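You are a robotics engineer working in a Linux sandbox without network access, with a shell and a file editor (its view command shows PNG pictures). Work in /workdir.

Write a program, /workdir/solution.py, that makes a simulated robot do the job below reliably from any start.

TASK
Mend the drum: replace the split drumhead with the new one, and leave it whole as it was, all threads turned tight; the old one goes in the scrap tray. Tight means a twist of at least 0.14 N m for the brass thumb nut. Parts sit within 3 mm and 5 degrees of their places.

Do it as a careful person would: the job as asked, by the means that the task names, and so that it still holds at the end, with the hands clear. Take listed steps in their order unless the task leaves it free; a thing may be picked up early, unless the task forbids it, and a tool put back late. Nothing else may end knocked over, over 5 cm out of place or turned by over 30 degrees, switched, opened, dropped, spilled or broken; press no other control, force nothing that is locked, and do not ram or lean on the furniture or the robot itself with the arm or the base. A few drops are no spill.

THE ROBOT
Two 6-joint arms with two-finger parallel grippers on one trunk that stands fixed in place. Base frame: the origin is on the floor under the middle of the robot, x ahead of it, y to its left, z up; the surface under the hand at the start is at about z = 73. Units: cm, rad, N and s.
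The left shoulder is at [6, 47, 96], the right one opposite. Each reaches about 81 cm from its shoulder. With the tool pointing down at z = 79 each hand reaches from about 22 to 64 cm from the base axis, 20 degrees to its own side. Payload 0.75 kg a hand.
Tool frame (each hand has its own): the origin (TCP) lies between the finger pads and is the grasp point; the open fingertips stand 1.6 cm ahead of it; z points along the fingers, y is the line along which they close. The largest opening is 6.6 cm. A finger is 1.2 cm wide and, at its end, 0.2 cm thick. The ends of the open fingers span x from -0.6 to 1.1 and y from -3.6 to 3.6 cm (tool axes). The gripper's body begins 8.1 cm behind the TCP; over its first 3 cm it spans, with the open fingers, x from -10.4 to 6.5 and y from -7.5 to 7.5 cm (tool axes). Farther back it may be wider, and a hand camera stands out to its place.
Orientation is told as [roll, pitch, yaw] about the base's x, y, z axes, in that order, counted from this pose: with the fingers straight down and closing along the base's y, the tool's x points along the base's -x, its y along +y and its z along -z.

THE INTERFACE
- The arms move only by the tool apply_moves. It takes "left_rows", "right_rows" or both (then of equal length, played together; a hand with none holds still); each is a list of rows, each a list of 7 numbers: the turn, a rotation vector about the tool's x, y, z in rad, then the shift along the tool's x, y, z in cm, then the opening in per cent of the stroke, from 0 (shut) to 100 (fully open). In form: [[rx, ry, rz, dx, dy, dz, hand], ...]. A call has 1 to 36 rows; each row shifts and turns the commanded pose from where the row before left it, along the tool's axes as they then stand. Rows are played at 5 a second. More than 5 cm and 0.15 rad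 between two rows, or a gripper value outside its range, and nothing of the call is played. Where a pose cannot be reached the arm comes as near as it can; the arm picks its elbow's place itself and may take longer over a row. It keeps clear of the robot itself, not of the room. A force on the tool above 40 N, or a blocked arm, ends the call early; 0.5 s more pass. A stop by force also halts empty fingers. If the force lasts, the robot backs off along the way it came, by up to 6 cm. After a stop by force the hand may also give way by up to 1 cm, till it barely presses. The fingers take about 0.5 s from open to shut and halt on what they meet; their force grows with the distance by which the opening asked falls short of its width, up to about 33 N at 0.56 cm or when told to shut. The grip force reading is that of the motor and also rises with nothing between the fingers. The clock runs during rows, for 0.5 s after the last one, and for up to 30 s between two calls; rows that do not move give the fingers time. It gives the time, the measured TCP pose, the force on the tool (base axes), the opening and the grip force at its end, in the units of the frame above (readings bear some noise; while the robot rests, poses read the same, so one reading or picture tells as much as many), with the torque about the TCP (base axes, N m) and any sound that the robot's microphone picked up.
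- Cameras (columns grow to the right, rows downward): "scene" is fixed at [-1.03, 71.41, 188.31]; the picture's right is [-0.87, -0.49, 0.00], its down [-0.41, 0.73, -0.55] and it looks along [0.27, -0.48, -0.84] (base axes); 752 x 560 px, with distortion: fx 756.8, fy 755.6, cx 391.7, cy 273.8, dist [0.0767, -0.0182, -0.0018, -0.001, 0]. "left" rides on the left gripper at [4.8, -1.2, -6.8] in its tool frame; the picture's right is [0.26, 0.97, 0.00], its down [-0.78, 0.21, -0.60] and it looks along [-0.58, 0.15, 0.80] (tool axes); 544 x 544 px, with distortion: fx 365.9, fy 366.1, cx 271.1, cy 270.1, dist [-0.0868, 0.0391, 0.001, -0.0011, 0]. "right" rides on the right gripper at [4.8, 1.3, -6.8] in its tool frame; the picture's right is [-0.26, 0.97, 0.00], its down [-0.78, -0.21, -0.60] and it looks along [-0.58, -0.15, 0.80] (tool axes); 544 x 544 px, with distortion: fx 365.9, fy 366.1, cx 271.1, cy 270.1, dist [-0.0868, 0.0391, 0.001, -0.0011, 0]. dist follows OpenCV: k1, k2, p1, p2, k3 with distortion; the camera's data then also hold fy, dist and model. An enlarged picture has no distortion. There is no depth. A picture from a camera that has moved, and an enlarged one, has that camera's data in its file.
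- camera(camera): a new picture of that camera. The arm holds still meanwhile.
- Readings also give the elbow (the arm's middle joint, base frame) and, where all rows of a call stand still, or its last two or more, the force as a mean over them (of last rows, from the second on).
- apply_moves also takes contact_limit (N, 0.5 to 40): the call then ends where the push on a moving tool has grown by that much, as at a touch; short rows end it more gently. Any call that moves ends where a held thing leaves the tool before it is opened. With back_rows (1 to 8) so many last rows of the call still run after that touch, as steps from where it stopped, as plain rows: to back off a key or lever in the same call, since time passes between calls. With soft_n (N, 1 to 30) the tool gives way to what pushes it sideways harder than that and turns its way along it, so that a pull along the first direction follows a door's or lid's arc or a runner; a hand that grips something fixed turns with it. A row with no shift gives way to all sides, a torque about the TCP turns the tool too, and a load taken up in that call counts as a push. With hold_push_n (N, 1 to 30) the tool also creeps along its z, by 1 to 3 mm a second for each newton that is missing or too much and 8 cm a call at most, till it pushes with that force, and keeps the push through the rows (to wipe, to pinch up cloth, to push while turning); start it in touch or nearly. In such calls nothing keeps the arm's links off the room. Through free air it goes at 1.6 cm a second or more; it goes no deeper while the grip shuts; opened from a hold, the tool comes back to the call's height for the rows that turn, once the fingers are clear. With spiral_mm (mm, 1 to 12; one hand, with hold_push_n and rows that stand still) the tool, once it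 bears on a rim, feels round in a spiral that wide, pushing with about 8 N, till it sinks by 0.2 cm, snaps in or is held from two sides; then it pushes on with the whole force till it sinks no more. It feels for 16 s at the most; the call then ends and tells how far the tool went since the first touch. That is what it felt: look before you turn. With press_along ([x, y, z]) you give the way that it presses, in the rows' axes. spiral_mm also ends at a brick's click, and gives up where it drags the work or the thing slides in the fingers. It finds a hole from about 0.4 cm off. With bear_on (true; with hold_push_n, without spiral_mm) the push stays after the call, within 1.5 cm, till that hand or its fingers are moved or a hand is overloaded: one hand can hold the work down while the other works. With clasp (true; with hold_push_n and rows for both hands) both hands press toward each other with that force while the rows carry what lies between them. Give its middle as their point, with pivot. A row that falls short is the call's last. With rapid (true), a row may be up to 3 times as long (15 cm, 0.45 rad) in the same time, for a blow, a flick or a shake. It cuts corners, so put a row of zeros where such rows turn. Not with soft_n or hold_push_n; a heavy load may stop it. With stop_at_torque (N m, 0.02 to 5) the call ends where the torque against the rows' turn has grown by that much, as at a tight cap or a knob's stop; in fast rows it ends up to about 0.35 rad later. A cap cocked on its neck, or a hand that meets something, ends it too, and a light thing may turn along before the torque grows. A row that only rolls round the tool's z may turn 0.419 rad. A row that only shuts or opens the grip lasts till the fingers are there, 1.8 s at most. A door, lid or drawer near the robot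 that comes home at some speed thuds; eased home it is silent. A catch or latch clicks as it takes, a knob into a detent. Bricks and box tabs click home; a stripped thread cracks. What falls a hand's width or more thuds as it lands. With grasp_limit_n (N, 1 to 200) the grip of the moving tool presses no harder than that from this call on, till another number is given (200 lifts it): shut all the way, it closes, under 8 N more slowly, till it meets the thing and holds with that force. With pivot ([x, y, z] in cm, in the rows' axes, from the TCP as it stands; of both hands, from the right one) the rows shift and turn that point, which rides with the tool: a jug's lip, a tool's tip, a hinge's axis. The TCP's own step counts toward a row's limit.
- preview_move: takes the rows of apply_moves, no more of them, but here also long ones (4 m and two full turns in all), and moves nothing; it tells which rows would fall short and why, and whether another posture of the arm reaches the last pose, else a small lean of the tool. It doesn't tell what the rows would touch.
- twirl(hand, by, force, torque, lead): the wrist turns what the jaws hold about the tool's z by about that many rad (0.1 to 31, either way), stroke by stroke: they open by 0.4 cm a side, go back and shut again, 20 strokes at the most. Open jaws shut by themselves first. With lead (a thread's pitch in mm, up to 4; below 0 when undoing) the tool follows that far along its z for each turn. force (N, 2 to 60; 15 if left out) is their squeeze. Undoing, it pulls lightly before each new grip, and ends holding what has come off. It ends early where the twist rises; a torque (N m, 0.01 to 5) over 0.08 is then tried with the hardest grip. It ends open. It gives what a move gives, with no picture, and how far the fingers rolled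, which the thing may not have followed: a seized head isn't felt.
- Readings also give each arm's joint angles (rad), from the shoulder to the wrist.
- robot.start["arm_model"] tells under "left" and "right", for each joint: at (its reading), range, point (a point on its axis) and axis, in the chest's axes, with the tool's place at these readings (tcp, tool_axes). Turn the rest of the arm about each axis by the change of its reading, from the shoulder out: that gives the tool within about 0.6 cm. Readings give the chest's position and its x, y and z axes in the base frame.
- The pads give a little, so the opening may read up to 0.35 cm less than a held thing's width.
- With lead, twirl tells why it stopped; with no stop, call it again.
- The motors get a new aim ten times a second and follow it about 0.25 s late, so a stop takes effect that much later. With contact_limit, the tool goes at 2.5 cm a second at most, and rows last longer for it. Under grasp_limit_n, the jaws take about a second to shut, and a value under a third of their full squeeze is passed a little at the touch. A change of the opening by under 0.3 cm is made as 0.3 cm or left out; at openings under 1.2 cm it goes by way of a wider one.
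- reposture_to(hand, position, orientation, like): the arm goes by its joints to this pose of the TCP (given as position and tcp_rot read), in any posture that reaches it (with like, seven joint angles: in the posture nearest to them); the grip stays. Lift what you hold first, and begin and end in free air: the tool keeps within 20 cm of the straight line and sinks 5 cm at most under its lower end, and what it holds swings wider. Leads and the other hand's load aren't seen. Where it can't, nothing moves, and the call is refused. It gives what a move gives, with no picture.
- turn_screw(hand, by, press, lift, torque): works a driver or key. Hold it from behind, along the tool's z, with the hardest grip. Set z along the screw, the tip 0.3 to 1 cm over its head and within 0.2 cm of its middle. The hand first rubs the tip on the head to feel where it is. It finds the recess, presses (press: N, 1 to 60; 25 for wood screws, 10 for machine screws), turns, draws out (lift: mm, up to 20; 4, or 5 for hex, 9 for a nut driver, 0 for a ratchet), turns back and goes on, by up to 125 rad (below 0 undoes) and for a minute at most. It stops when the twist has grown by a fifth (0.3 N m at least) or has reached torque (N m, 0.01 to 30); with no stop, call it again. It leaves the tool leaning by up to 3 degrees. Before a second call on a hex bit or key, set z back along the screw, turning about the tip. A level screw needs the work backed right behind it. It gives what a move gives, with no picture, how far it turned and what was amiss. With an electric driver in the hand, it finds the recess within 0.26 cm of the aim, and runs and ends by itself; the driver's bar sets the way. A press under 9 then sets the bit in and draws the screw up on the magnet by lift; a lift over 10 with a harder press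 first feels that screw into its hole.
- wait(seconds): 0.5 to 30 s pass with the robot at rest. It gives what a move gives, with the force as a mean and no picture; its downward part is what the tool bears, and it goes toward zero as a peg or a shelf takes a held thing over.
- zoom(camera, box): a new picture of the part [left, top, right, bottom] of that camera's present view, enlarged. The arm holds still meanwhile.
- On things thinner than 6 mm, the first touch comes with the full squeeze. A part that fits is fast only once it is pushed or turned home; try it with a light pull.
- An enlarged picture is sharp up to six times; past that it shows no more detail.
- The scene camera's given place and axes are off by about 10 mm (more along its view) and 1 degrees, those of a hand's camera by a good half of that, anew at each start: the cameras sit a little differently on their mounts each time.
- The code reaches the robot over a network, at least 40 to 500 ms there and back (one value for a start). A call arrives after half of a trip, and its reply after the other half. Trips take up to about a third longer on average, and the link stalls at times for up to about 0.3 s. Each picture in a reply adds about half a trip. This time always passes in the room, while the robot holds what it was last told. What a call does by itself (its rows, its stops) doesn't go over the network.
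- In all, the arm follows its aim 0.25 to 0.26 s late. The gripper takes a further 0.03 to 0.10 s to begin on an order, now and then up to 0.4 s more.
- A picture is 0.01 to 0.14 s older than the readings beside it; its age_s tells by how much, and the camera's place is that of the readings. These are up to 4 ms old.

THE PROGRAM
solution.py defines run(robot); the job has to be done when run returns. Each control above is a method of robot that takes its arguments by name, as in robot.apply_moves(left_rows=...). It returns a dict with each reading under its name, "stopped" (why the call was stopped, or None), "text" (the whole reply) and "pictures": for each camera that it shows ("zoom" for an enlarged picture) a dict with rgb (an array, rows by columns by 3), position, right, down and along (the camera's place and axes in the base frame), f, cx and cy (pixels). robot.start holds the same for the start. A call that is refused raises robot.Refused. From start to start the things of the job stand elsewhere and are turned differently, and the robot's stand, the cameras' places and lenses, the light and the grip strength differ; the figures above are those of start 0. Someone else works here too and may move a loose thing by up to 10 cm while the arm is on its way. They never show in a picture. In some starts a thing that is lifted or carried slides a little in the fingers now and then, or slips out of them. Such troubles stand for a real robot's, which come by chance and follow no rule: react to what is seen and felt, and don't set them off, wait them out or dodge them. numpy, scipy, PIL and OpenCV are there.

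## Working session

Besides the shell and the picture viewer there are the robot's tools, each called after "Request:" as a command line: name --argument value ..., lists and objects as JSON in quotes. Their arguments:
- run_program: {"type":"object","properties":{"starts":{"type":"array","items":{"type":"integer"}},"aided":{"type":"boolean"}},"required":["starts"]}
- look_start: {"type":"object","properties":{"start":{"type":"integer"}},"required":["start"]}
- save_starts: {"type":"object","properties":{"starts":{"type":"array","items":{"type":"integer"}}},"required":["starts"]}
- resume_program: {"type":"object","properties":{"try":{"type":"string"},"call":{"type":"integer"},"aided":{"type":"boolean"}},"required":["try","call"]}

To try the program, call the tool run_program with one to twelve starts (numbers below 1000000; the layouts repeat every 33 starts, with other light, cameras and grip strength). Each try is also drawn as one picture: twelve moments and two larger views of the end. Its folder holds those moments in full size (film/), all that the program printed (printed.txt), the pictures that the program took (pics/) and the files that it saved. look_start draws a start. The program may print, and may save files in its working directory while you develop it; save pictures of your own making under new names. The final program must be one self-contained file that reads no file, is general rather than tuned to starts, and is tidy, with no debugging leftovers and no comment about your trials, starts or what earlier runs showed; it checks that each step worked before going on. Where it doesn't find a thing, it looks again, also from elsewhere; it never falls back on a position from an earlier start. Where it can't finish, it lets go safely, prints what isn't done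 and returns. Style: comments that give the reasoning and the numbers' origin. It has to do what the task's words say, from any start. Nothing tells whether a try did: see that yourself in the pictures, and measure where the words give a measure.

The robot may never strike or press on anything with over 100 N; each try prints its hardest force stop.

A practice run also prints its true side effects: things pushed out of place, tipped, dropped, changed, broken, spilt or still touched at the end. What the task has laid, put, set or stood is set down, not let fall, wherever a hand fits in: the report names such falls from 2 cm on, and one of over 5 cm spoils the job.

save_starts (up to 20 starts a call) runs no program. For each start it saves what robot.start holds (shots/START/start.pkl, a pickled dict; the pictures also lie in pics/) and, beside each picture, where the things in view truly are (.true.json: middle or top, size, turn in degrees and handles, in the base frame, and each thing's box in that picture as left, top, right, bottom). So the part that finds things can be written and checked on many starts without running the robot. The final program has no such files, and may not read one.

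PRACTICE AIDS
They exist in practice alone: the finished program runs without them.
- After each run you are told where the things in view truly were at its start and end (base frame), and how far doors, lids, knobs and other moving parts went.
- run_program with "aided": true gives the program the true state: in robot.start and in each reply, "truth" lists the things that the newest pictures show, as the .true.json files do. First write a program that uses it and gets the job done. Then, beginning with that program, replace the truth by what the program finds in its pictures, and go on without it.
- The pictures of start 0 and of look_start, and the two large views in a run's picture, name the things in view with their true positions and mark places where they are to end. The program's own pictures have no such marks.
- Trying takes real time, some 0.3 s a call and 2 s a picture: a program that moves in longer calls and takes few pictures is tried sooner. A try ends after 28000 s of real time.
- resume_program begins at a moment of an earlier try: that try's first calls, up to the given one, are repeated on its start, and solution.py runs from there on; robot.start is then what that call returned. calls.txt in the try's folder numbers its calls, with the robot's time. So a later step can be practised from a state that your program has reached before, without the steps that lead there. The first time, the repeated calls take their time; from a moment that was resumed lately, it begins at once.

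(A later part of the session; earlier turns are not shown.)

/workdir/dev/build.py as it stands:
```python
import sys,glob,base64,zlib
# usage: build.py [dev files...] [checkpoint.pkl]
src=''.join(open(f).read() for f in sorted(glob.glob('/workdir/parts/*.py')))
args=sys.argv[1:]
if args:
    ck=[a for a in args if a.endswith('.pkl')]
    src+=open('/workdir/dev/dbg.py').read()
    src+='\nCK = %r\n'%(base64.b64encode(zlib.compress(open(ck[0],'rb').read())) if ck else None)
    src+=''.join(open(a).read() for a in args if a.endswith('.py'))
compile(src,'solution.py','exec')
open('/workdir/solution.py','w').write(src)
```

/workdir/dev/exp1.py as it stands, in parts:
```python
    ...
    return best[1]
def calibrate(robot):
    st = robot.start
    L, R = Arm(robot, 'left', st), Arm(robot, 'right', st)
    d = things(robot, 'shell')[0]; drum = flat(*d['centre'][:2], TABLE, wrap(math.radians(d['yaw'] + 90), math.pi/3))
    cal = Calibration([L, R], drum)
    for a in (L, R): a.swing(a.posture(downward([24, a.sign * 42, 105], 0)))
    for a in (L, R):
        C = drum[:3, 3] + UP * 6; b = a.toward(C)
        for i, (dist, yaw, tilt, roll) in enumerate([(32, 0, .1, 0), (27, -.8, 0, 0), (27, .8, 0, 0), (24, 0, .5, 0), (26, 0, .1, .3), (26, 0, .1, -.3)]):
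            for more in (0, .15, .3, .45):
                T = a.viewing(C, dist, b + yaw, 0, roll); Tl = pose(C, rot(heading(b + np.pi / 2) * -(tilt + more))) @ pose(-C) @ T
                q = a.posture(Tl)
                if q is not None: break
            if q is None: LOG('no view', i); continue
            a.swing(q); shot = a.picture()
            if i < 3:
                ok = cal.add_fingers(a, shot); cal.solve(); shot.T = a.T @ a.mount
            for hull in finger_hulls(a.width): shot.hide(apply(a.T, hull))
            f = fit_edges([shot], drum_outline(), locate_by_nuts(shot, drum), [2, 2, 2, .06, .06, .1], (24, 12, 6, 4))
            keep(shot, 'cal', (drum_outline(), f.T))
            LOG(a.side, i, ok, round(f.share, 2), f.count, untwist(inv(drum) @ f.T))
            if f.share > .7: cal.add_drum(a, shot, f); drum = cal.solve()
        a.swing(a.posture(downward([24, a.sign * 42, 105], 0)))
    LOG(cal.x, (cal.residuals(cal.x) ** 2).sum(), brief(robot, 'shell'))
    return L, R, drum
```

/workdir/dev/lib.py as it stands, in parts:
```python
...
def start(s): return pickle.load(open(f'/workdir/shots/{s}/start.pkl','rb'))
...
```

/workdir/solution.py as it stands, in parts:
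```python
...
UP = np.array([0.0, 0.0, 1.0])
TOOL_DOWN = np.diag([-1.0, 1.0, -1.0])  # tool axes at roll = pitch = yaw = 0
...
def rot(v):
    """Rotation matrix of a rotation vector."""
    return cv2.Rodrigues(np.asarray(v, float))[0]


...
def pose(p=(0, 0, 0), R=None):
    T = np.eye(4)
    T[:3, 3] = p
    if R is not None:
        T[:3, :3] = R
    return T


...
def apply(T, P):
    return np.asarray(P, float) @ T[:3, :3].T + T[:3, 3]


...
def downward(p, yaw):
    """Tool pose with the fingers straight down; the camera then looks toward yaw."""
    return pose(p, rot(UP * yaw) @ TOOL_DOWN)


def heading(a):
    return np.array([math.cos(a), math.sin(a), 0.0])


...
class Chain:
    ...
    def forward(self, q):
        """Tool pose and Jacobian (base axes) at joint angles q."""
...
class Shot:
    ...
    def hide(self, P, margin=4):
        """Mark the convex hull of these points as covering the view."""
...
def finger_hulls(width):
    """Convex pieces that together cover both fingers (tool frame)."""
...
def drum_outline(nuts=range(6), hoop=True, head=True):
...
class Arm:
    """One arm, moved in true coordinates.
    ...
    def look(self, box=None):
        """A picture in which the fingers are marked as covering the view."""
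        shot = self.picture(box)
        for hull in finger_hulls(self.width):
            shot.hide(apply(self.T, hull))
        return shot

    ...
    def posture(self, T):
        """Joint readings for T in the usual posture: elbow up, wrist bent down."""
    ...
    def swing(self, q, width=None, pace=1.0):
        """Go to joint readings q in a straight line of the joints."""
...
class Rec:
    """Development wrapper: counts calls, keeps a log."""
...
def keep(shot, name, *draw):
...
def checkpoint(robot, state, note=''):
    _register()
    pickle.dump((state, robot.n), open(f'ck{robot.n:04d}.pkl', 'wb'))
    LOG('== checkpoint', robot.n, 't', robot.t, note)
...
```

View /workdir/dev/v.png

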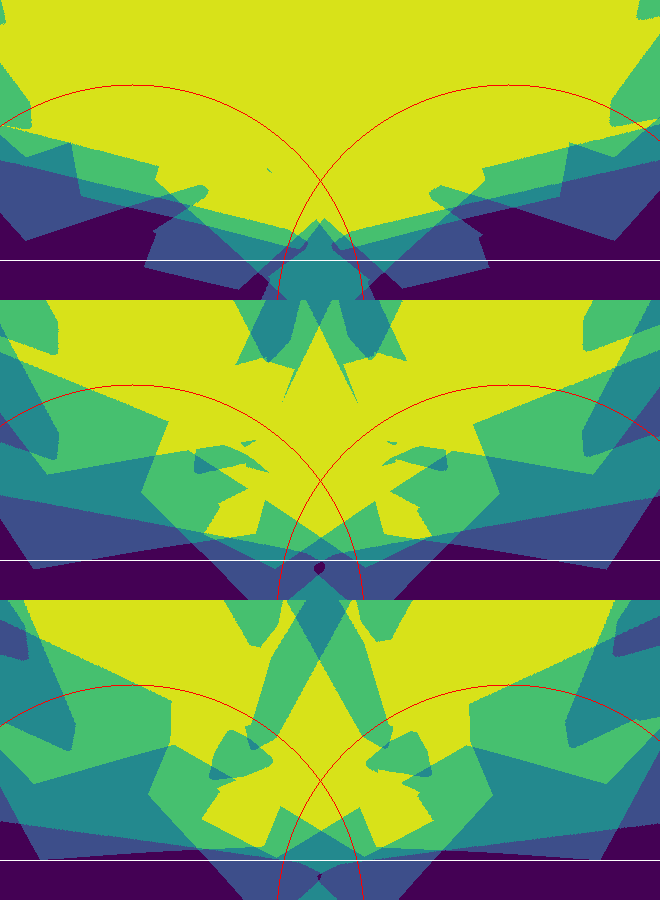

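```bash
cd /workdir; cat dev/dims.py; cat > dev/exp9.py <<'EOF'
SURVEY = [(1.1, 28, 0.05), (0.8, 40, 0.25), (0.0, 36, 0.25), (0.15, 22, -0.1)]
def run(robot):
    robot = Rec(robot); st = robot.start
    L, R = Arm(robot, 'left', st), Arm(robot, 'right', st); shots = []
    for a in (L, R): a.swing(a.posture(downward([24, a.sign * 42, 108], 0)))
    for a in (L, R):
        for b, r, tilt in SURVEY:
            b *= -a.sign
            a.swing(a.posture(pose(a.chain.shoulder * [1, 1, 0] + heading(b) * r + UP * 112, rot(UP * b) @ rot([0, -tilt, 0]) @ TOOL_DOWN)))
            shots.append((a, a.look()))
    robot.start.update({k: v for k, v in R.reply.items() if k.startswith(('left_', 'right_'))})
    mounts = L.stated_mount, R.stated_mount
    L, R, drum = calibrate(robot, L, R)
    for a, s in shots:
        raw = s.T; s.T = a.chain.forward(s.q + a.offset)[0] @ a.mount; s.raw = raw
        s.hidden[:] = 0
        for hull in finger_hulls(6.6): s.hide(apply(a.chain.forward(s.q + a.offset)[0], hull))
        keep(s, 'sur', (drum_outline(), drum))
    checkpoint(robot, (L, R, drum))
EOF
sed -i 's/^def calibrate(robot):/def calibrate(robot, L, R):/; /L, R = Arm(robot, .left., st), Arm(robot, .right., st)/d; /^    for a in (L, R): a.swing(a.posture(downward(\[24, a.sign \* 42, 105\], 0)))/d' dev/exp1.py
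sed -i "s/d = things(robot, 'shell')\[0\];/d = [t for t in st['truth'] + robot.truth if 'shell' in t['name'] or 'hoop' in t['name']][0];/" dev/exp1.py
python3 dev/build.py dev/exp1.py dev/exp9.py; grep -n "def calibrate" -A6 solution.py | cut -c1-200
```

```text
exec(open('parts/00_base.py').read()); exec(open('dev/vis1.py').read())
import pickle,sys
np.set_printoptions(precision=3,suppress=True,linewidth=170)
res=pickle.load(open('dev/fit1.pkl','rb'))
for r in res:
    sh=r['sh']=Shot(r['d']['pic']); sh.mask=cv2.dilate(cv2.morphologyEx((sh.planes[...,0]<.85).astype(np.uint8),cv2.MORPH_OPEN,np.ones((25,25))),np.ones((7,7)))
D=dict(DIM); D.update(pcd=10.4,nut_r=1.04,nut_mid=6.6,neck_r=.6,hole_r=.29,hoop_o=8.2,hoop_i=7.9,hoop_top=6.88,shell_r=7.58,ring_r=8.36,ring_z=4.3,stud_r=.27); res=pickle.load(open('dev/fit2.pkl','rb')) if 0 else res
keys=[k for k in D if k not in('pcd','nut_top','lug_r','lug_w','lug_z1','lug_z0')]
for it in range(9):
    A=np.eye(len(keys))*10;b=np.zeros(len(keys))
    for r in res:
        dbg=r['dbg']={}; W=(12,8,6,4) if it<2 else (4,4)
        r['T'],r['q'],H=fit(r['sh'],lambda e:drum_model(e,D),r['T'],[2,2,2,.1,.1,.1],Ws=W,dbg=dbg)
        eye=inv(r['T'])[:3,3]; P0=drum_model(eye,D).arrays()[0][dbg['ok']]; G=[]
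        for k in keys:
            D2=dict(D); D2[k]+=.01; G.append(((drum_model(eye,D2).arrays()[0][dbg['ok']]-P0)*dbg['J'][:,:3]).sum(1)/.01)
        G=np.array(G).T; w=np.sqrt(dbg['wt'])[:,None]; J=dbg['J']*w; G=G*w; G-=J@np.linalg.lstsq(J,G,rcond=None)[0]
        A+=G.T@G; b+=G.T@(dbg['mu']*w[:,0])
    dx=np.linalg.solve(A,b)*1.8
    for k,x in zip(keys,dx): D[k]+=x
    if it%4==0: print({k:round(float(D[k]),2) for k in keys},np.mean([r['q'] for r in res]))
print(np.array([r['q'] for r in res]))
tags=np.concatenate([r['dbg']['tag'] for r in res]); wt=np.concatenate([r['dbg']['wt'] for r in res])
print({str(t):round(float((wt[tags==t]>.5).mean()),2) for t in set(tags)})
pickle.dump([{k:v for k,v in r.items() if k!='sh'} for r in res],open('dev/fit2.pkl','wb'))
cv2.imwrite('dev/v.png',np.vstack([np.hstack([overlay(res[i]['sh'],res[i]['dbg'])[200:800,100:900] for i in p]) for p in((5,7),)]))
751:def calibrate(robot, L, R):
752-    st = robot.start
753-    d = [t for t in st['truth'] + robot.truth if 'shell' in t['name'] or 'hoop' in t['name']][0]; drum = flat(*d['centre'][:2], TABLE, wrap(math.radians(d['yaw'] + 90), math.pi/3))
754-    cal = Calibration([L, R], drum)
755-    for a in (L, R):
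756-        C = drum[:3, 3] + UP * 6; b = a.toward(C)
757-        for i, (dist, yaw, tilt, roll) in enumerate([(32, 0, .1, 0), (27, -.8, 0, 0), (27, .8, 0, 0), (24, 0, .5, 0), (26, 0, .1, .3), (26, 0, .1, -.3)]):
```

Request:
run_program --starts '[0,2,4,11,13,16,18,22,23,24,29,31]' --aided true

```text
start 0: the program ran to its end; ended at 70 s after 44 calls; force stops 0; side effects: none; picture: runs/018_start0/film.png
truly, at the start (base frame, cm): blue drum shell middle [44.0, -3.1, 76.2], turned -99.0 degrees; drum hoop middle [44.0, -3.1, 79.0], turned -99.0 degrees; new drumhead middle [41.1, -32.5, 77.5], turned -70.0 degrees; brass thumb nut middle [47.8, -12.8, 79.5], turned -99.0 degrees; brass thumb nut middle [54.3, -4.7, 79.5], turned -99.0 degrees; brass thumb nut middle [50.5, 5.0, 79.5], turned -99.0 degrees; brass thumb nut middle [40.3, 6.6, 79.5], turned -99.0 degrees; brass thumb nut middle [33.8, -1.6, 79.5], turned -99.0 degrees; brass thumb nut middle [37.5, -11.3, 79.5], turned -99.0 degrees; split drumhead middle [44.0, -3.1, 78.0], turned -99.0 degrees; drum scrap top [33.4, 27.5, 73.4], turned -78.0 degrees; scrap tray middle [33.4, 27.5, 74.4], turned -78.0 degrees
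truly, at the end (base frame, cm): blue drum shell middle [44.0, -3.1, 76.2], turned -99.0 degrees; drum hoop middle [44.0, -3.1, 79.0], turned -99.0 degrees; new drumhead middle [41.1, -32.5, 77.5], turned -70.0 degrees; brass thumb nut middle [47.8, -12.8, 79.5], turned -99.0 degrees; brass thumb nut middle [54.3, -4.7, 79.5], turned -99.0 degrees; brass thumb nut middle [50.5, 5.0, 79.5], turned -99.0 degrees; brass thumb nut middle [40.3, 6.6, 79.5], turned -99.0 degrees; brass thumb nut middle [33.8, -1.6, 79.5], turned -99.0 degrees; brass thumb nut middle [37.5, -11.3, 79.5], turned -99.0 degrees; split drumhead middle [44.0, -3.1, 78.0], turned -99.0 degrees; round wooden rest middle [41.1, -32.5, 75.5], turned -70.0 degrees; scrap tray middle [33.4, 27.5, 74.4], turned -78.0 degrees

start 2: the program ran to its end; ended at 72 s after 44 calls; force stops 0; side effects: none; picture: runs/018_start2/film.png
truly, at the start (base frame, cm): blue drum shell middle [46.2, -15.1, 76.2], turned -116.0 degrees; drum hoop middle [46.2, -15.1, 79.0], turned -116.0 degrees; new drumhead middle [37.1, -44.5, 77.5], turned -104.0 degrees; brass thumb nut middle [47.0, -25.4, 79.5], turned -116.0 degrees; brass thumb nut middle [55.6, -19.6, 79.5], turned -116.0 degrees; brass thumb nut middle [54.8, -9.2, 79.5], turned -116.0 degrees; brass thumb nut middle [45.4, -4.7, 79.5], turned -116.0 degrees; brass thumb nut middle [36.8, -10.5, 79.5], turned -116.0 degrees; brass thumb nut middle [37.6, -20.9, 79.5], turned -116.0 degrees; split drumhead middle [46.2, -15.1, 78.0], turned -116.0 degrees; drum scrap top [41.3, 24.8, 73.4], turned -88.0 degrees; scrap tray middle [41.3, 24.8, 74.4], turned -88.0 degrees
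truly, at the end (base frame, cm): blue drum shell middle [46.2, -15.1, 76.2], turned -116.0 degrees; drum hoop middle [46.2, -15.1, 79.0], turned -116.0 degrees; new drumhead middle [37.1, -44.5, 77.5], turned -104.0 degrees; brass thumb nut middle [47.0, -25.4, 79.5], turned -116.0 degrees; brass thumb nut middle [55.6, -19.6, 79.5], turned -116.0 degrees; brass thumb nut middle [54.8, -9.2, 79.5], turned -116.0 degrees; brass thumb nut middle [45.4, -4.7, 79.5], turned -116.0 degrees; brass thumb nut middle [36.8, -10.5, 79.5], turned -116.0 degrees; brass thumb nut middle [37.6, -20.9, 79.5], turned -116.0 degrees; split drumhead middle [46.2, -15.1, 78.0], turned -116.0 degrees; drum scrap top [41.3, 24.8, 73.4], turned -88.0 degrees; round wooden rest middle [37.1, -44.5, 75.5], turned -104.0 degrees; scrap tray middle [41.3, 24.8, 74.4], turned -88.0 degrees

start 4: the program ran to its end; ended at 72 s after 44 calls; force stops 0; side effects: none; picture: runs/018_start4/film.png
truly, at the start (base frame, cm): blue drum shell middle [36.6, -9.4, 76.2], turned -71.0 degrees; drum hoop middle [36.6, -9.4, 79.0], turned -71.0 degrees; new drumhead middle [41.8, -38.7, 77.5], turned -112.0 degrees; brass thumb nut middle [44.4, -16.3, 79.5], turned -71.0 degrees; brass thumb nut middle [46.5, -6.1, 79.5], turned -71.0 degrees; brass thumb nut middle [38.7, 0.8, 79.5], turned -71.0 degrees; brass thumb nut middle [28.8, -2.6, 79.5], turned -71.0 degrees; brass thumb nut middle [26.8, -12.8, 79.5], turned -71.0 degrees; brass thumb nut middle [34.6, -19.6, 79.5], turned -71.0 degrees; split drumhead middle [36.6, -9.4, 78.0], turned -71.0 degrees; drum scrap top [54.8, 24.1, 73.4], turned -109.0 degrees; scrap tray middle [54.8, 24.1, 74.4], turned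 -109.0 degrees
truly, at the end (base frame, cm): blue drum shell middle [36.6, -9.4, 76.2], turned -71.0 degrees; drum hoop middle [36.6, -9.4, 79.0], turned -71.0 degrees; new drumhead middle [41.8, -38.7, 77.5], turned -112.0 degrees; brass thumb nut middle [44.4, -16.3, 79.5], turned -71.0 degrees; brass thumb nut middle [46.5, -6.1, 79.5], turned -71.0 degrees; brass thumb nut middle [38.7, 0.8, 79.5], turned -71.0 degrees; brass thumb nut middle [28.8, -2.6, 79.5], turned -71.0 degrees; brass thumb nut middle [26.8, -12.8, 79.5], turned -71.0 degrees; brass thumb nut middle [34.6, -19.6, 79.5], turned -71.0 degrees; split drumhead middle [36.6, -9.4, 78.0], turned -71.0 degrees; drum scrap top [54.8, 24.1, 73.4], turned -109.0 degrees; round wooden rest middle [41.8, -38.7, 75.5], turned -112.0 degrees

start 11: the program ran to its end; ended at 80 s after 44 calls; force stops 0; side effects: none; picture: runs/018_start11/film.png
truly, at the start (base frame, cm): blue drum shell middle [47.5, -3.8, 76.2], turned -132.0 degrees; drum hoop middle [47.5, -3.8, 79.0], turned -132.0 degrees; new drumhead middle [47.0, -32.1, 77.5], turned -92.0 degrees; brass thumb nut middle [45.4, -14.0, 79.5], turned -132.0 degrees; brass thumb nut middle [55.3, -10.8, 79.5], turned -132.0 degrees; brass thumb nut middle [57.4, -0.6, 79.5], turned -132.0 degrees; brass thumb nut middle [49.6, 6.3, 79.5], turned -132.0 degrees; brass thumb nut middle [39.8, 3.1, 79.5], turned -132.0 degrees; brass thumb nut middle [37.6, -7.1, 79.5], turned -132.0 degrees; split drumhead middle [47.5, -3.8, 78.0], turned -132.0 degrees; drum scrap top [55.7, 29.8, 73.4], turned -92.0 degrees
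truly, at the end (base frame, cm): blue drum shell middle [47.5, -3.8, 76.2], turned -132.0 degrees; drum hoop middle [47.5, -3.8, 79.0], turned -132.0 degrees; new drumhead middle [47.0, -32.1, 77.5], turned -92.0 degrees; brass thumb nut middle [45.4, -14.0, 79.5], turned -132.0 degrees; brass thumb nut middle [55.3, -10.8, 79.5], turned -132.0 degrees; brass thumb nut middle [57.4, -0.6, 79.5], turned -132.0 degrees; brass thumb nut middle [49.6, 6.3, 79.5], turned -132.0 degrees; brass thumb nut middle [39.8, 3.1, 79.5], turned -132.0 degrees; brass thumb nut middle [37.6, -7.1, 79.5], turned -132.0 degrees; split drumhead middle [47.5, -3.8, 78.0], turned -132.0 degrees; drum scrap top [55.7, 29.8, 73.4], turned -92.0 degrees; round wooden rest middle [47.0, -32.1, 75.5], turned -92.0 degrees

start 13: the program ran to its end; ended at 77 s after 44 calls; force stops 0; side effects: none; picture: runs/018_start13/film.png
truly, at the start (base frame, cm): blue drum shell middle [46.5, -12.4, 76.2], turned -87.0 degrees; drum hoop middle [46.5, -12.4, 79.0], turned -87.0 degrees; new drumhead middle [36.4, -37.1, 77.5], turned -117.0 degrees; brass thumb nut middle [52.2, -21.1, 79.5], turned -87.0 degrees; brass thumb nut middle [56.9, -11.8, 79.5], turned -87.0 degrees; brass thumb nut middle [51.2, -3.1, 79.5], turned -87.0 degrees; brass thumb nut middle [40.8, -3.7, 79.5], turned -87.0 degrees; brass thumb nut middle [36.1, -13.0, 79.5], turned -87.0 degrees; brass thumb nut middle [41.8, -21.7, 79.5], turned -87.0 degrees; split drumhead middle [46.5, -12.4, 78.0], turned -87.0 degrees; drum scrap top [47.2, 28.1, 73.4], turned -87.0 degrees; scrap tray middle [47.2, 28.1, 74.4], turned -87.0 degrees
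truly, at the end (base frame, cm): blue drum shell middle [46.5, -12.4, 76.2], turned -87.0 degrees; drum hoop middle [46.5, -12.4, 79.0], turned -87.0 degrees; new drumhead middle [36.4, -37.1, 77.5], turned -117.0 degrees; brass thumb nut middle [52.2, -21.1, 79.5], turned -87.0 degrees; brass thumb nut middle [56.9, -11.8, 79.5], turned -87.0 degrees; brass thumb nut middle [51.2, -3.1, 79.5], turned -87.0 degrees; brass thumb nut middle [40.8, -3.7, 79.5], turned -87.0 degrees; brass thumb nut middle [36.1, -13.0, 79.5], turned -87.0 degrees; brass thumb nut middle [41.8, -21.7, 79.5], turned -87.0 degrees; split drumhead middle [46.5, -12.4, 78.0], turned -87.0 degrees; drum scrap top [47.2, 28.1, 73.4], turned -87.0 degrees; scrap tray middle [47.2, 28.1, 74.4], turned -87.0 degrees

start 16: the program ran to its end; ended at 70 s after 44 calls; force stops 0; side effects: none; picture: runs/018_start16/film.png
truly, at the start (base frame, cm): blue drum shell middle [43.6, 3.1, 76.2], turned -68.0 degrees; drum hoop middle [43.6, 3.1, 79.0], turned -68.0 degrees; new drumhead middle [35.5, -23.5, 77.5], turned -78.0 degrees; brass thumb nut middle [51.8, -3.3, 79.5], turned -68.0 degrees; brass thumb nut middle [53.3, 6.9, 79.5], turned -68.0 degrees; brass thumb nut middle [45.1, 13.4, 79.5], turned -68.0 degrees; brass thumb nut middle [35.5, 9.6, 79.5], turned -68.0 degrees; brass thumb nut middle [34.0, -0.7, 79.5], turned -68.0 degrees; brass thumb nut middle [42.1, -7.2, 79.5], turned -68.0 degrees; split drumhead middle [43.6, 3.1, 78.0], turned -68.0 degrees; drum scrap top [42.1, 31.3, 73.4], turned -97.0 degrees; round wooden rest middle [35.5, -23.5, 75.5], turned -78.0 degrees; scrap tray middle [42.1, 31.3, 74.4], turned -97.0 degrees; drum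 leaflet middle [77.0, 9.9, 86.3], turned -103.0 degrees
truly, at the end (base frame, cm): blue drum shell middle [43.6, 3.1, 76.2], turned -68.0 degrees; drum hoop middle [43.6, 3.1, 79.0], turned -68.0 degrees; new drumhead middle [35.5, -23.5, 77.5], turned -78.0 degrees; brass thumb nut middle [51.8, -3.3, 79.5], turned -68.0 degrees; brass thumb nut middle [53.3, 6.9, 79.5], turned -68.0 degrees; brass thumb nut middle [45.1, 13.4, 79.5], turned -68.0 degrees; brass thumb nut middle [35.5, 9.6, 79.5], turned -68.0 degrees; brass thumb nut middle [34.0, -0.7, 79.5], turned -68.0 degrees; brass thumb nut middle [42.1, -7.2, 79.5], turned -68.0 degrees; split drumhead middle [43.6, 3.1, 78.0], turned -68.0 degrees; drum scrap top [42.1, 31.3, 73.4], turned -97.0 degrees; round wooden rest middle [35.5, -23.5, 75.5], turned -78.0 degrees; scrap tray middle [42.1, 31.3, 74.4], turned -97.0 degrees

start 18: the program ran to its end; ended at 69 s after 44 calls; force stops 0; side effects: none; picture: runs/018_start18/film.png
truly, at the start (base frame, cm): blue drum shell middle [38.5, -9.0, 76.2], turned -109.0 degrees; drum hoop middle [38.5, -9.0, 79.0], turned -109.0 degrees; new drumhead middle [50.3, -35.6, 77.5], turned -94.0 degrees; brass thumb nut middle [40.5, -19.2, 79.5], turned -109.0 degrees; brass thumb nut middle [48.3, -12.4, 79.5], turned -109.0 degrees; brass thumb nut middle [46.3, -2.2, 79.5], turned -109.0 degrees; brass thumb nut middle [36.5, 1.2, 79.5], turned -109.0 degrees; brass thumb nut middle [28.7, -5.6, 79.5], turned -109.0 degrees; brass thumb nut middle [30.6, -15.8, 79.5], turned -109.0 degrees; split drumhead middle [38.5, -9.0, 78.0], turned -109.0 degrees; drum scrap top [36.3, 19.6, 73.4], turned -86.0 degrees; scrap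 tray middle [36.3, 19.6, 74.4], turned -86.0 degrees; drum leaflet middle [68.8, 8.5, 86.3], turned -79.0 degrees
truly, at the end (base frame, cm): blue drum shell middle [38.5, -9.0, 76.2], turned -109.0 degrees; drum hoop middle [38.5, -9.0, 79.0], turned -109.0 degrees; new drumhead middle [50.3, -35.6, 77.5], turned -94.0 degrees; brass thumb nut middle [40.5, -19.2, 79.5], turned -109.0 degrees; brass thumb nut middle [48.3, -12.4, 79.5], turned -109.0 degrees; brass thumb nut middle [46.3, -2.2, 79.5], turned -109.0 degrees; brass thumb nut middle [36.5, 1.2, 79.5], turned -109.0 degrees; brass thumb nut middle [28.7, -5.6, 79.5], turned -109.0 degrees; brass thumb nut middle [30.6, -15.8, 79.5], turned -109.0 degrees; split drumhead middle [38.5, -9.0, 78.0], turned -109.0 degrees; drum scrap top [36.3, 19.6, 73.4], turned -86.0 degrees; round wooden rest middle [50.3, -35.6, 75.5], turned -94.0 degrees; scrap tray middle [36.3, 19.6, 74.4], turned -86.0 degrees

start 22: the program ran to its end; ended at 88 s after 44 calls; force stops 0; side effects: none; picture: runs/018_start22/film.png
truly, at the start (base frame, cm): blue drum shell middle [42.5, -2.3, 76.2], turned -76.0 degrees; drum hoop middle [42.5, -2.3, 79.0], turned -76.0 degrees; new drumhead middle [48.2, -31.3, 77.5], turned -122.0 degrees; brass thumb nut middle [49.8, -9.7, 79.5], turned -76.0 degrees; brass thumb nut middle [52.6, 0.3, 79.5], turned -76.0 degrees; brass thumb nut middle [45.4, 7.7, 79.5], turned -76.0 degrees; brass thumb nut middle [35.3, 5.2, 79.5], turned -76.0 degrees; brass thumb nut middle [32.4, -4.8, 79.5], turned -76.0 degrees; brass thumb nut middle [39.7, -12.3, 79.5], turned -76.0 degrees; split drumhead middle [42.5, -2.3, 78.0], turned -76.0 degrees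; drum scrap top [49.2, 28.0, 73.4], turned -86.0 degrees; round wooden rest middle [48.2, -31.3, 75.5], turned -122.0 degrees; scrap tray middle [49.2, 28.0, 74.4], turned -86.0 degrees
truly, at the end (base frame, cm): blue drum shell middle [42.5, -2.3, 76.2], turned -76.0 degrees; drum hoop middle [42.5, -2.3, 79.0], turned -76.0 degrees; new drumhead middle [48.2, -31.3, 77.5], turned -122.0 degrees; brass thumb nut middle [49.8, -9.7, 79.5], turned -76.0 degrees; brass thumb nut middle [52.6, 0.3, 79.5], turned -76.0 degrees; brass thumb nut middle [45.4, 7.7, 79.5], turned -76.0 degrees; brass thumb nut middle [35.3, 5.2, 79.5], turned -76.0 degrees; brass thumb nut middle [32.4, -4.8, 79.5], turned -76.0 degrees; brass thumb nut middle [39.7, -12.3, 79.5], turned -76.0 degrees; split drumhead middle [42.5, -2.3, 78.0], turned -76.0 degrees; drum scrap top [49.2, 28.0, 73.4], turned -86.0 degrees; round wooden rest middle [48.2, -31.3, 75.5], turned -122.0 degrees; scrap tray middle [49.2, 28.0, 74.4], turned -86.0 degrees

start 23: the program ran to its end; ended at 67 s after 44 calls; force stops 0; side effects: none; picture: runs/018_start23/film.png
truly, at the start (base frame, cm): blue drum shell middle [39.5, -1.3, 76.2], turned -123.0 degrees; drum hoop middle [39.5, -1.3, 79.0], turned -123.0 degrees; new drumhead middle [51.5, -34.1, 77.5], turned -76.0 degrees; brass thumb nut middle [38.9, -11.7, 79.5], turned -123.0 degrees; brass thumb nut middle [48.2, -7.0, 79.5], turned -123.0 degrees; brass thumb nut middle [48.8, 3.4, 79.5], turned -123.0 degrees; brass thumb nut middle [40.1, 9.1, 79.5], turned -123.0 degrees; brass thumb nut middle [30.8, 4.4, 79.5], turned -123.0 degrees; brass thumb nut middle [30.2, -6.0, 79.5], turned -123.0 degrees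; split drumhead middle [39.5, -1.3, 78.0], turned -123.0 degrees; drum scrap top [38.2, 30.1, 73.4], turned -96.0 degrees; scrap tray middle [38.2, 30.1, 74.4], turned -96.0 degrees
truly, at the end (base frame, cm): blue drum shell middle [39.5, -1.3, 76.2], turned -123.0 degrees; drum hoop middle [39.5, -1.3, 79.0], turned -123.0 degrees; new drumhead middle [51.5, -34.1, 77.5], turned -76.0 degrees; brass thumb nut middle [38.9, -11.7, 79.5], turned -123.0 degrees; brass thumb nut middle [48.2, -7.0, 79.5], turned -123.0 degrees; brass thumb nut middle [48.8, 3.4, 79.5], turned -123.0 degrees; brass thumb nut middle [40.1, 9.1, 79.5], turned -123.0 degrees; brass thumb nut middle [30.8, 4.4, 79.5], turned -123.0 degrees; brass thumb nut middle [30.2, -6.0, 79.5], turned -123.0 degrees; split drumhead middle [39.5, -1.3, 78.0], turned -123.0 degrees; drum scrap top [38.2, 30.1, 73.4], turned -96.0 degrees; scrap tray middle [38.2, 30.1, 74.4], turned -96.0 degrees; round wooden rest middle [51.5, -34.1, 75.5], turned -76.0 degrees

start 24: the program ran to its end; ended at 86 s after 44 calls; force stops 0; side effects: none; picture: runs/018_start24/film.png
truly, at the start (base frame, cm): blue drum shell middle [49.4, 8.2, 76.2], turned -81.0 degrees; drum hoop middle [49.4, 8.2, 79.0], turned -81.0 degrees; new drumhead middle [40.4, -23.2, 77.5], turned -124.0 degrees; brass thumb nut middle [55.9, 0.1, 79.5], turned -81.0 degrees; brass thumb nut middle [59.6, 9.8, 79.5], turned -81.0 degrees; brass thumb nut middle [53.1, 17.9, 79.5], turned -81.0 degrees; brass thumb nut middle [42.8, 16.3, 79.5], turned -81.0 degrees; brass thumb nut middle [39.1, 6.7, 79.5], turned -81.0 degrees; brass thumb nut middle [45.6, -1.5, 79.5], turned -81.0 degrees;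 split drumhead middle [49.4, 8.2, 78.0], turned -81.0 degrees; drum scrap top [40.7, 33.3, 73.4], turned -89.0 degrees; scrap tray middle [40.7, 33.3, 74.4], turned -89.0 degrees
truly, at the end (base frame, cm): blue drum shell middle [49.4, 8.2, 76.2], turned -81.0 degrees; drum hoop middle [49.4, 8.2, 79.0], turned -81.0 degrees; new drumhead middle [40.4, -23.2, 77.5], turned -124.0 degrees; brass thumb nut middle [55.9, 0.1, 79.5], turned -81.0 degrees; brass thumb nut middle [59.6, 9.8, 79.5], turned -81.0 degrees; brass thumb nut middle [53.1, 17.9, 79.5], turned -81.0 degrees; brass thumb nut middle [42.8, 16.3, 79.5], turned -81.0 degrees; brass thumb nut middle [39.1, 6.7, 79.5], turned -81.0 degrees; brass thumb nut middle [45.6, -1.5, 79.5], turned -81.0 degrees; split drumhead middle [49.4, 8.2, 78.0], turned -81.0 degrees; drum scrap top [40.7, 33.3, 73.4], turned -89.0 degrees; scrap tray middle [40.7, 33.3, 74.4], turned -89.0 degrees; round wooden rest middle [40.4, -23.2, 75.5], turned -124.0 degrees

start 29: the program ran to its end; ended at 70 s after 44 calls; force stops 0; side effects: none; picture: runs/018_start29/film.png
truly, at the start (base frame, cm): blue drum shell middle [40.1, -5.5, 76.2], turned -89.0 degrees; drum hoop middle [40.1, -5.5, 79.0], turned -89.0 degrees; new drumhead middle [42.7, -29.6, 77.5], turned -71.0 degrees; brass thumb nut middle [45.4, -14.4, 79.5], turned -89.0 degrees; brass thumb nut middle [50.5, -5.3, 79.5], turned -89.0 degrees; brass thumb nut middle [45.1, 3.6, 79.5], turned -89.0 degrees; brass thumb nut middle [34.7, 3.4, 79.5], turned -89.0 degrees; brass thumb nut middle [29.7, -5.7, 79.5], turned -89.0 degrees; brass thumb nut middle [35.0, -14.6, 79.5], turned -89.0 degrees; split drumhead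 middle [40.1, -5.5, 78.0], turned -89.0 degrees; drum scrap top [40.1, 30.1, 73.4], turned -112.0 degrees; scrap tray middle [40.1, 30.1, 74.4], turned -112.0 degrees; drum leaflet middle [71.4, 0.8, 86.3], turned -92.0 degrees
truly, at the end (base frame, cm): blue drum shell middle [40.1, -5.5, 76.2], turned -89.0 degrees; drum hoop middle [40.1, -5.5, 79.0], turned -89.0 degrees; new drumhead middle [42.7, -29.6, 77.5], turned -71.0 degrees; brass thumb nut middle [45.4, -14.4, 79.5], turned -89.0 degrees; brass thumb nut middle [50.5, -5.3, 79.5], turned -89.0 degrees; brass thumb nut middle [45.1, 3.6, 79.5], turned -89.0 degrees; brass thumb nut middle [34.7, 3.4, 79.5], turned -89.0 degrees; brass thumb nut middle [29.7, -5.7, 79.5], turned -89.0 degrees; brass thumb nut middle [35.0, -14.6, 79.5], turned -89.0 degrees; split drumhead middle [40.1, -5.5, 78.0], turned -89.0 degrees; drum scrap top [40.1, 30.1, 73.4], turned -112.0 degrees; round wooden rest middle [42.7, -29.6, 75.5], turned -71.0 degrees; scrap tray middle [40.1, 30.1, 74.4], turned -112.0 degrees

start 31: the program ran to its end; ended at 83 s after 44 calls; force stops 0; side effects: none; picture: runs/018_start31/film.png
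truly, at the start (base frame, cm): blue drum shell middle [43.1, -3.7, 76.2], turned -60.0 degrees; drum hoop middle [43.1, -3.7, 79.0], turned -60.0 degrees; new drumhead middle [35.7, -32.7, 77.5], turned -94.0 degrees; brass thumb nut middle [52.1, -8.9, 79.5], turned -60.0 degrees; brass thumb nut middle [52.1, 1.5, 79.5], turned -60.0 degrees; brass thumb nut middle [43.1, 6.7, 79.5], turned -60.0 degrees; brass thumb nut middle [34.1, 1.6, 79.5], turned -60.0 degrees; brass thumb nut middle [34.0, -8.8, 79.5], turned -60.0 degrees; brass thumb nut middle [43.0, -14.1, 79.5], turned -60.0 degrees; split drumhead middle [43.1, -3.7, 78.0], turned -60.0 degrees; drum scrap top [44.5, 29.7, 73.4], turned -114.0 degrees; round wooden rest middle [35.7, -32.7, 75.5], turned -94.0 degrees; scrap tray middle [44.5, 29.7, 74.4], turned -114.0 degrees; drum leaflet middle [73.7, 11.7, 86.3], turned -90.0 degrees
truly, at the end (base frame, cm): blue drum shell middle [43.1, -3.7, 76.2], turned -60.0 degrees; drum hoop middle [43.1, -3.7, 79.0], turned -60.0 degrees; new drumhead middle [35.7, -32.7, 77.5], turned -94.0 degrees; brass thumb nut middle [52.1, -8.9, 79.5], turned -60.0 degrees; brass thumb nut middle [52.1, 1.5, 79.5], turned -60.0 degrees; brass thumb nut middle [43.1, 6.7, 79.5], turned -60.0 degrees; brass thumb nut middle [34.1, 1.6, 79.5], turned -60.0 degrees; brass thumb nut middle [34.0, -8.8, 79.5], turned -60.0 degrees; brass thumb nut middle [43.0, -14.1, 79.5], turned -60.0 degrees; split drumhead middle [43.1, -3.7, 78.0], turned -60.0 degrees; drum scrap top [44.5, 29.7, 73.4], turned -114.0 degrees; scrap tray middle [44.5, 29.7, 74.4], turned -114.0 degrees
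```

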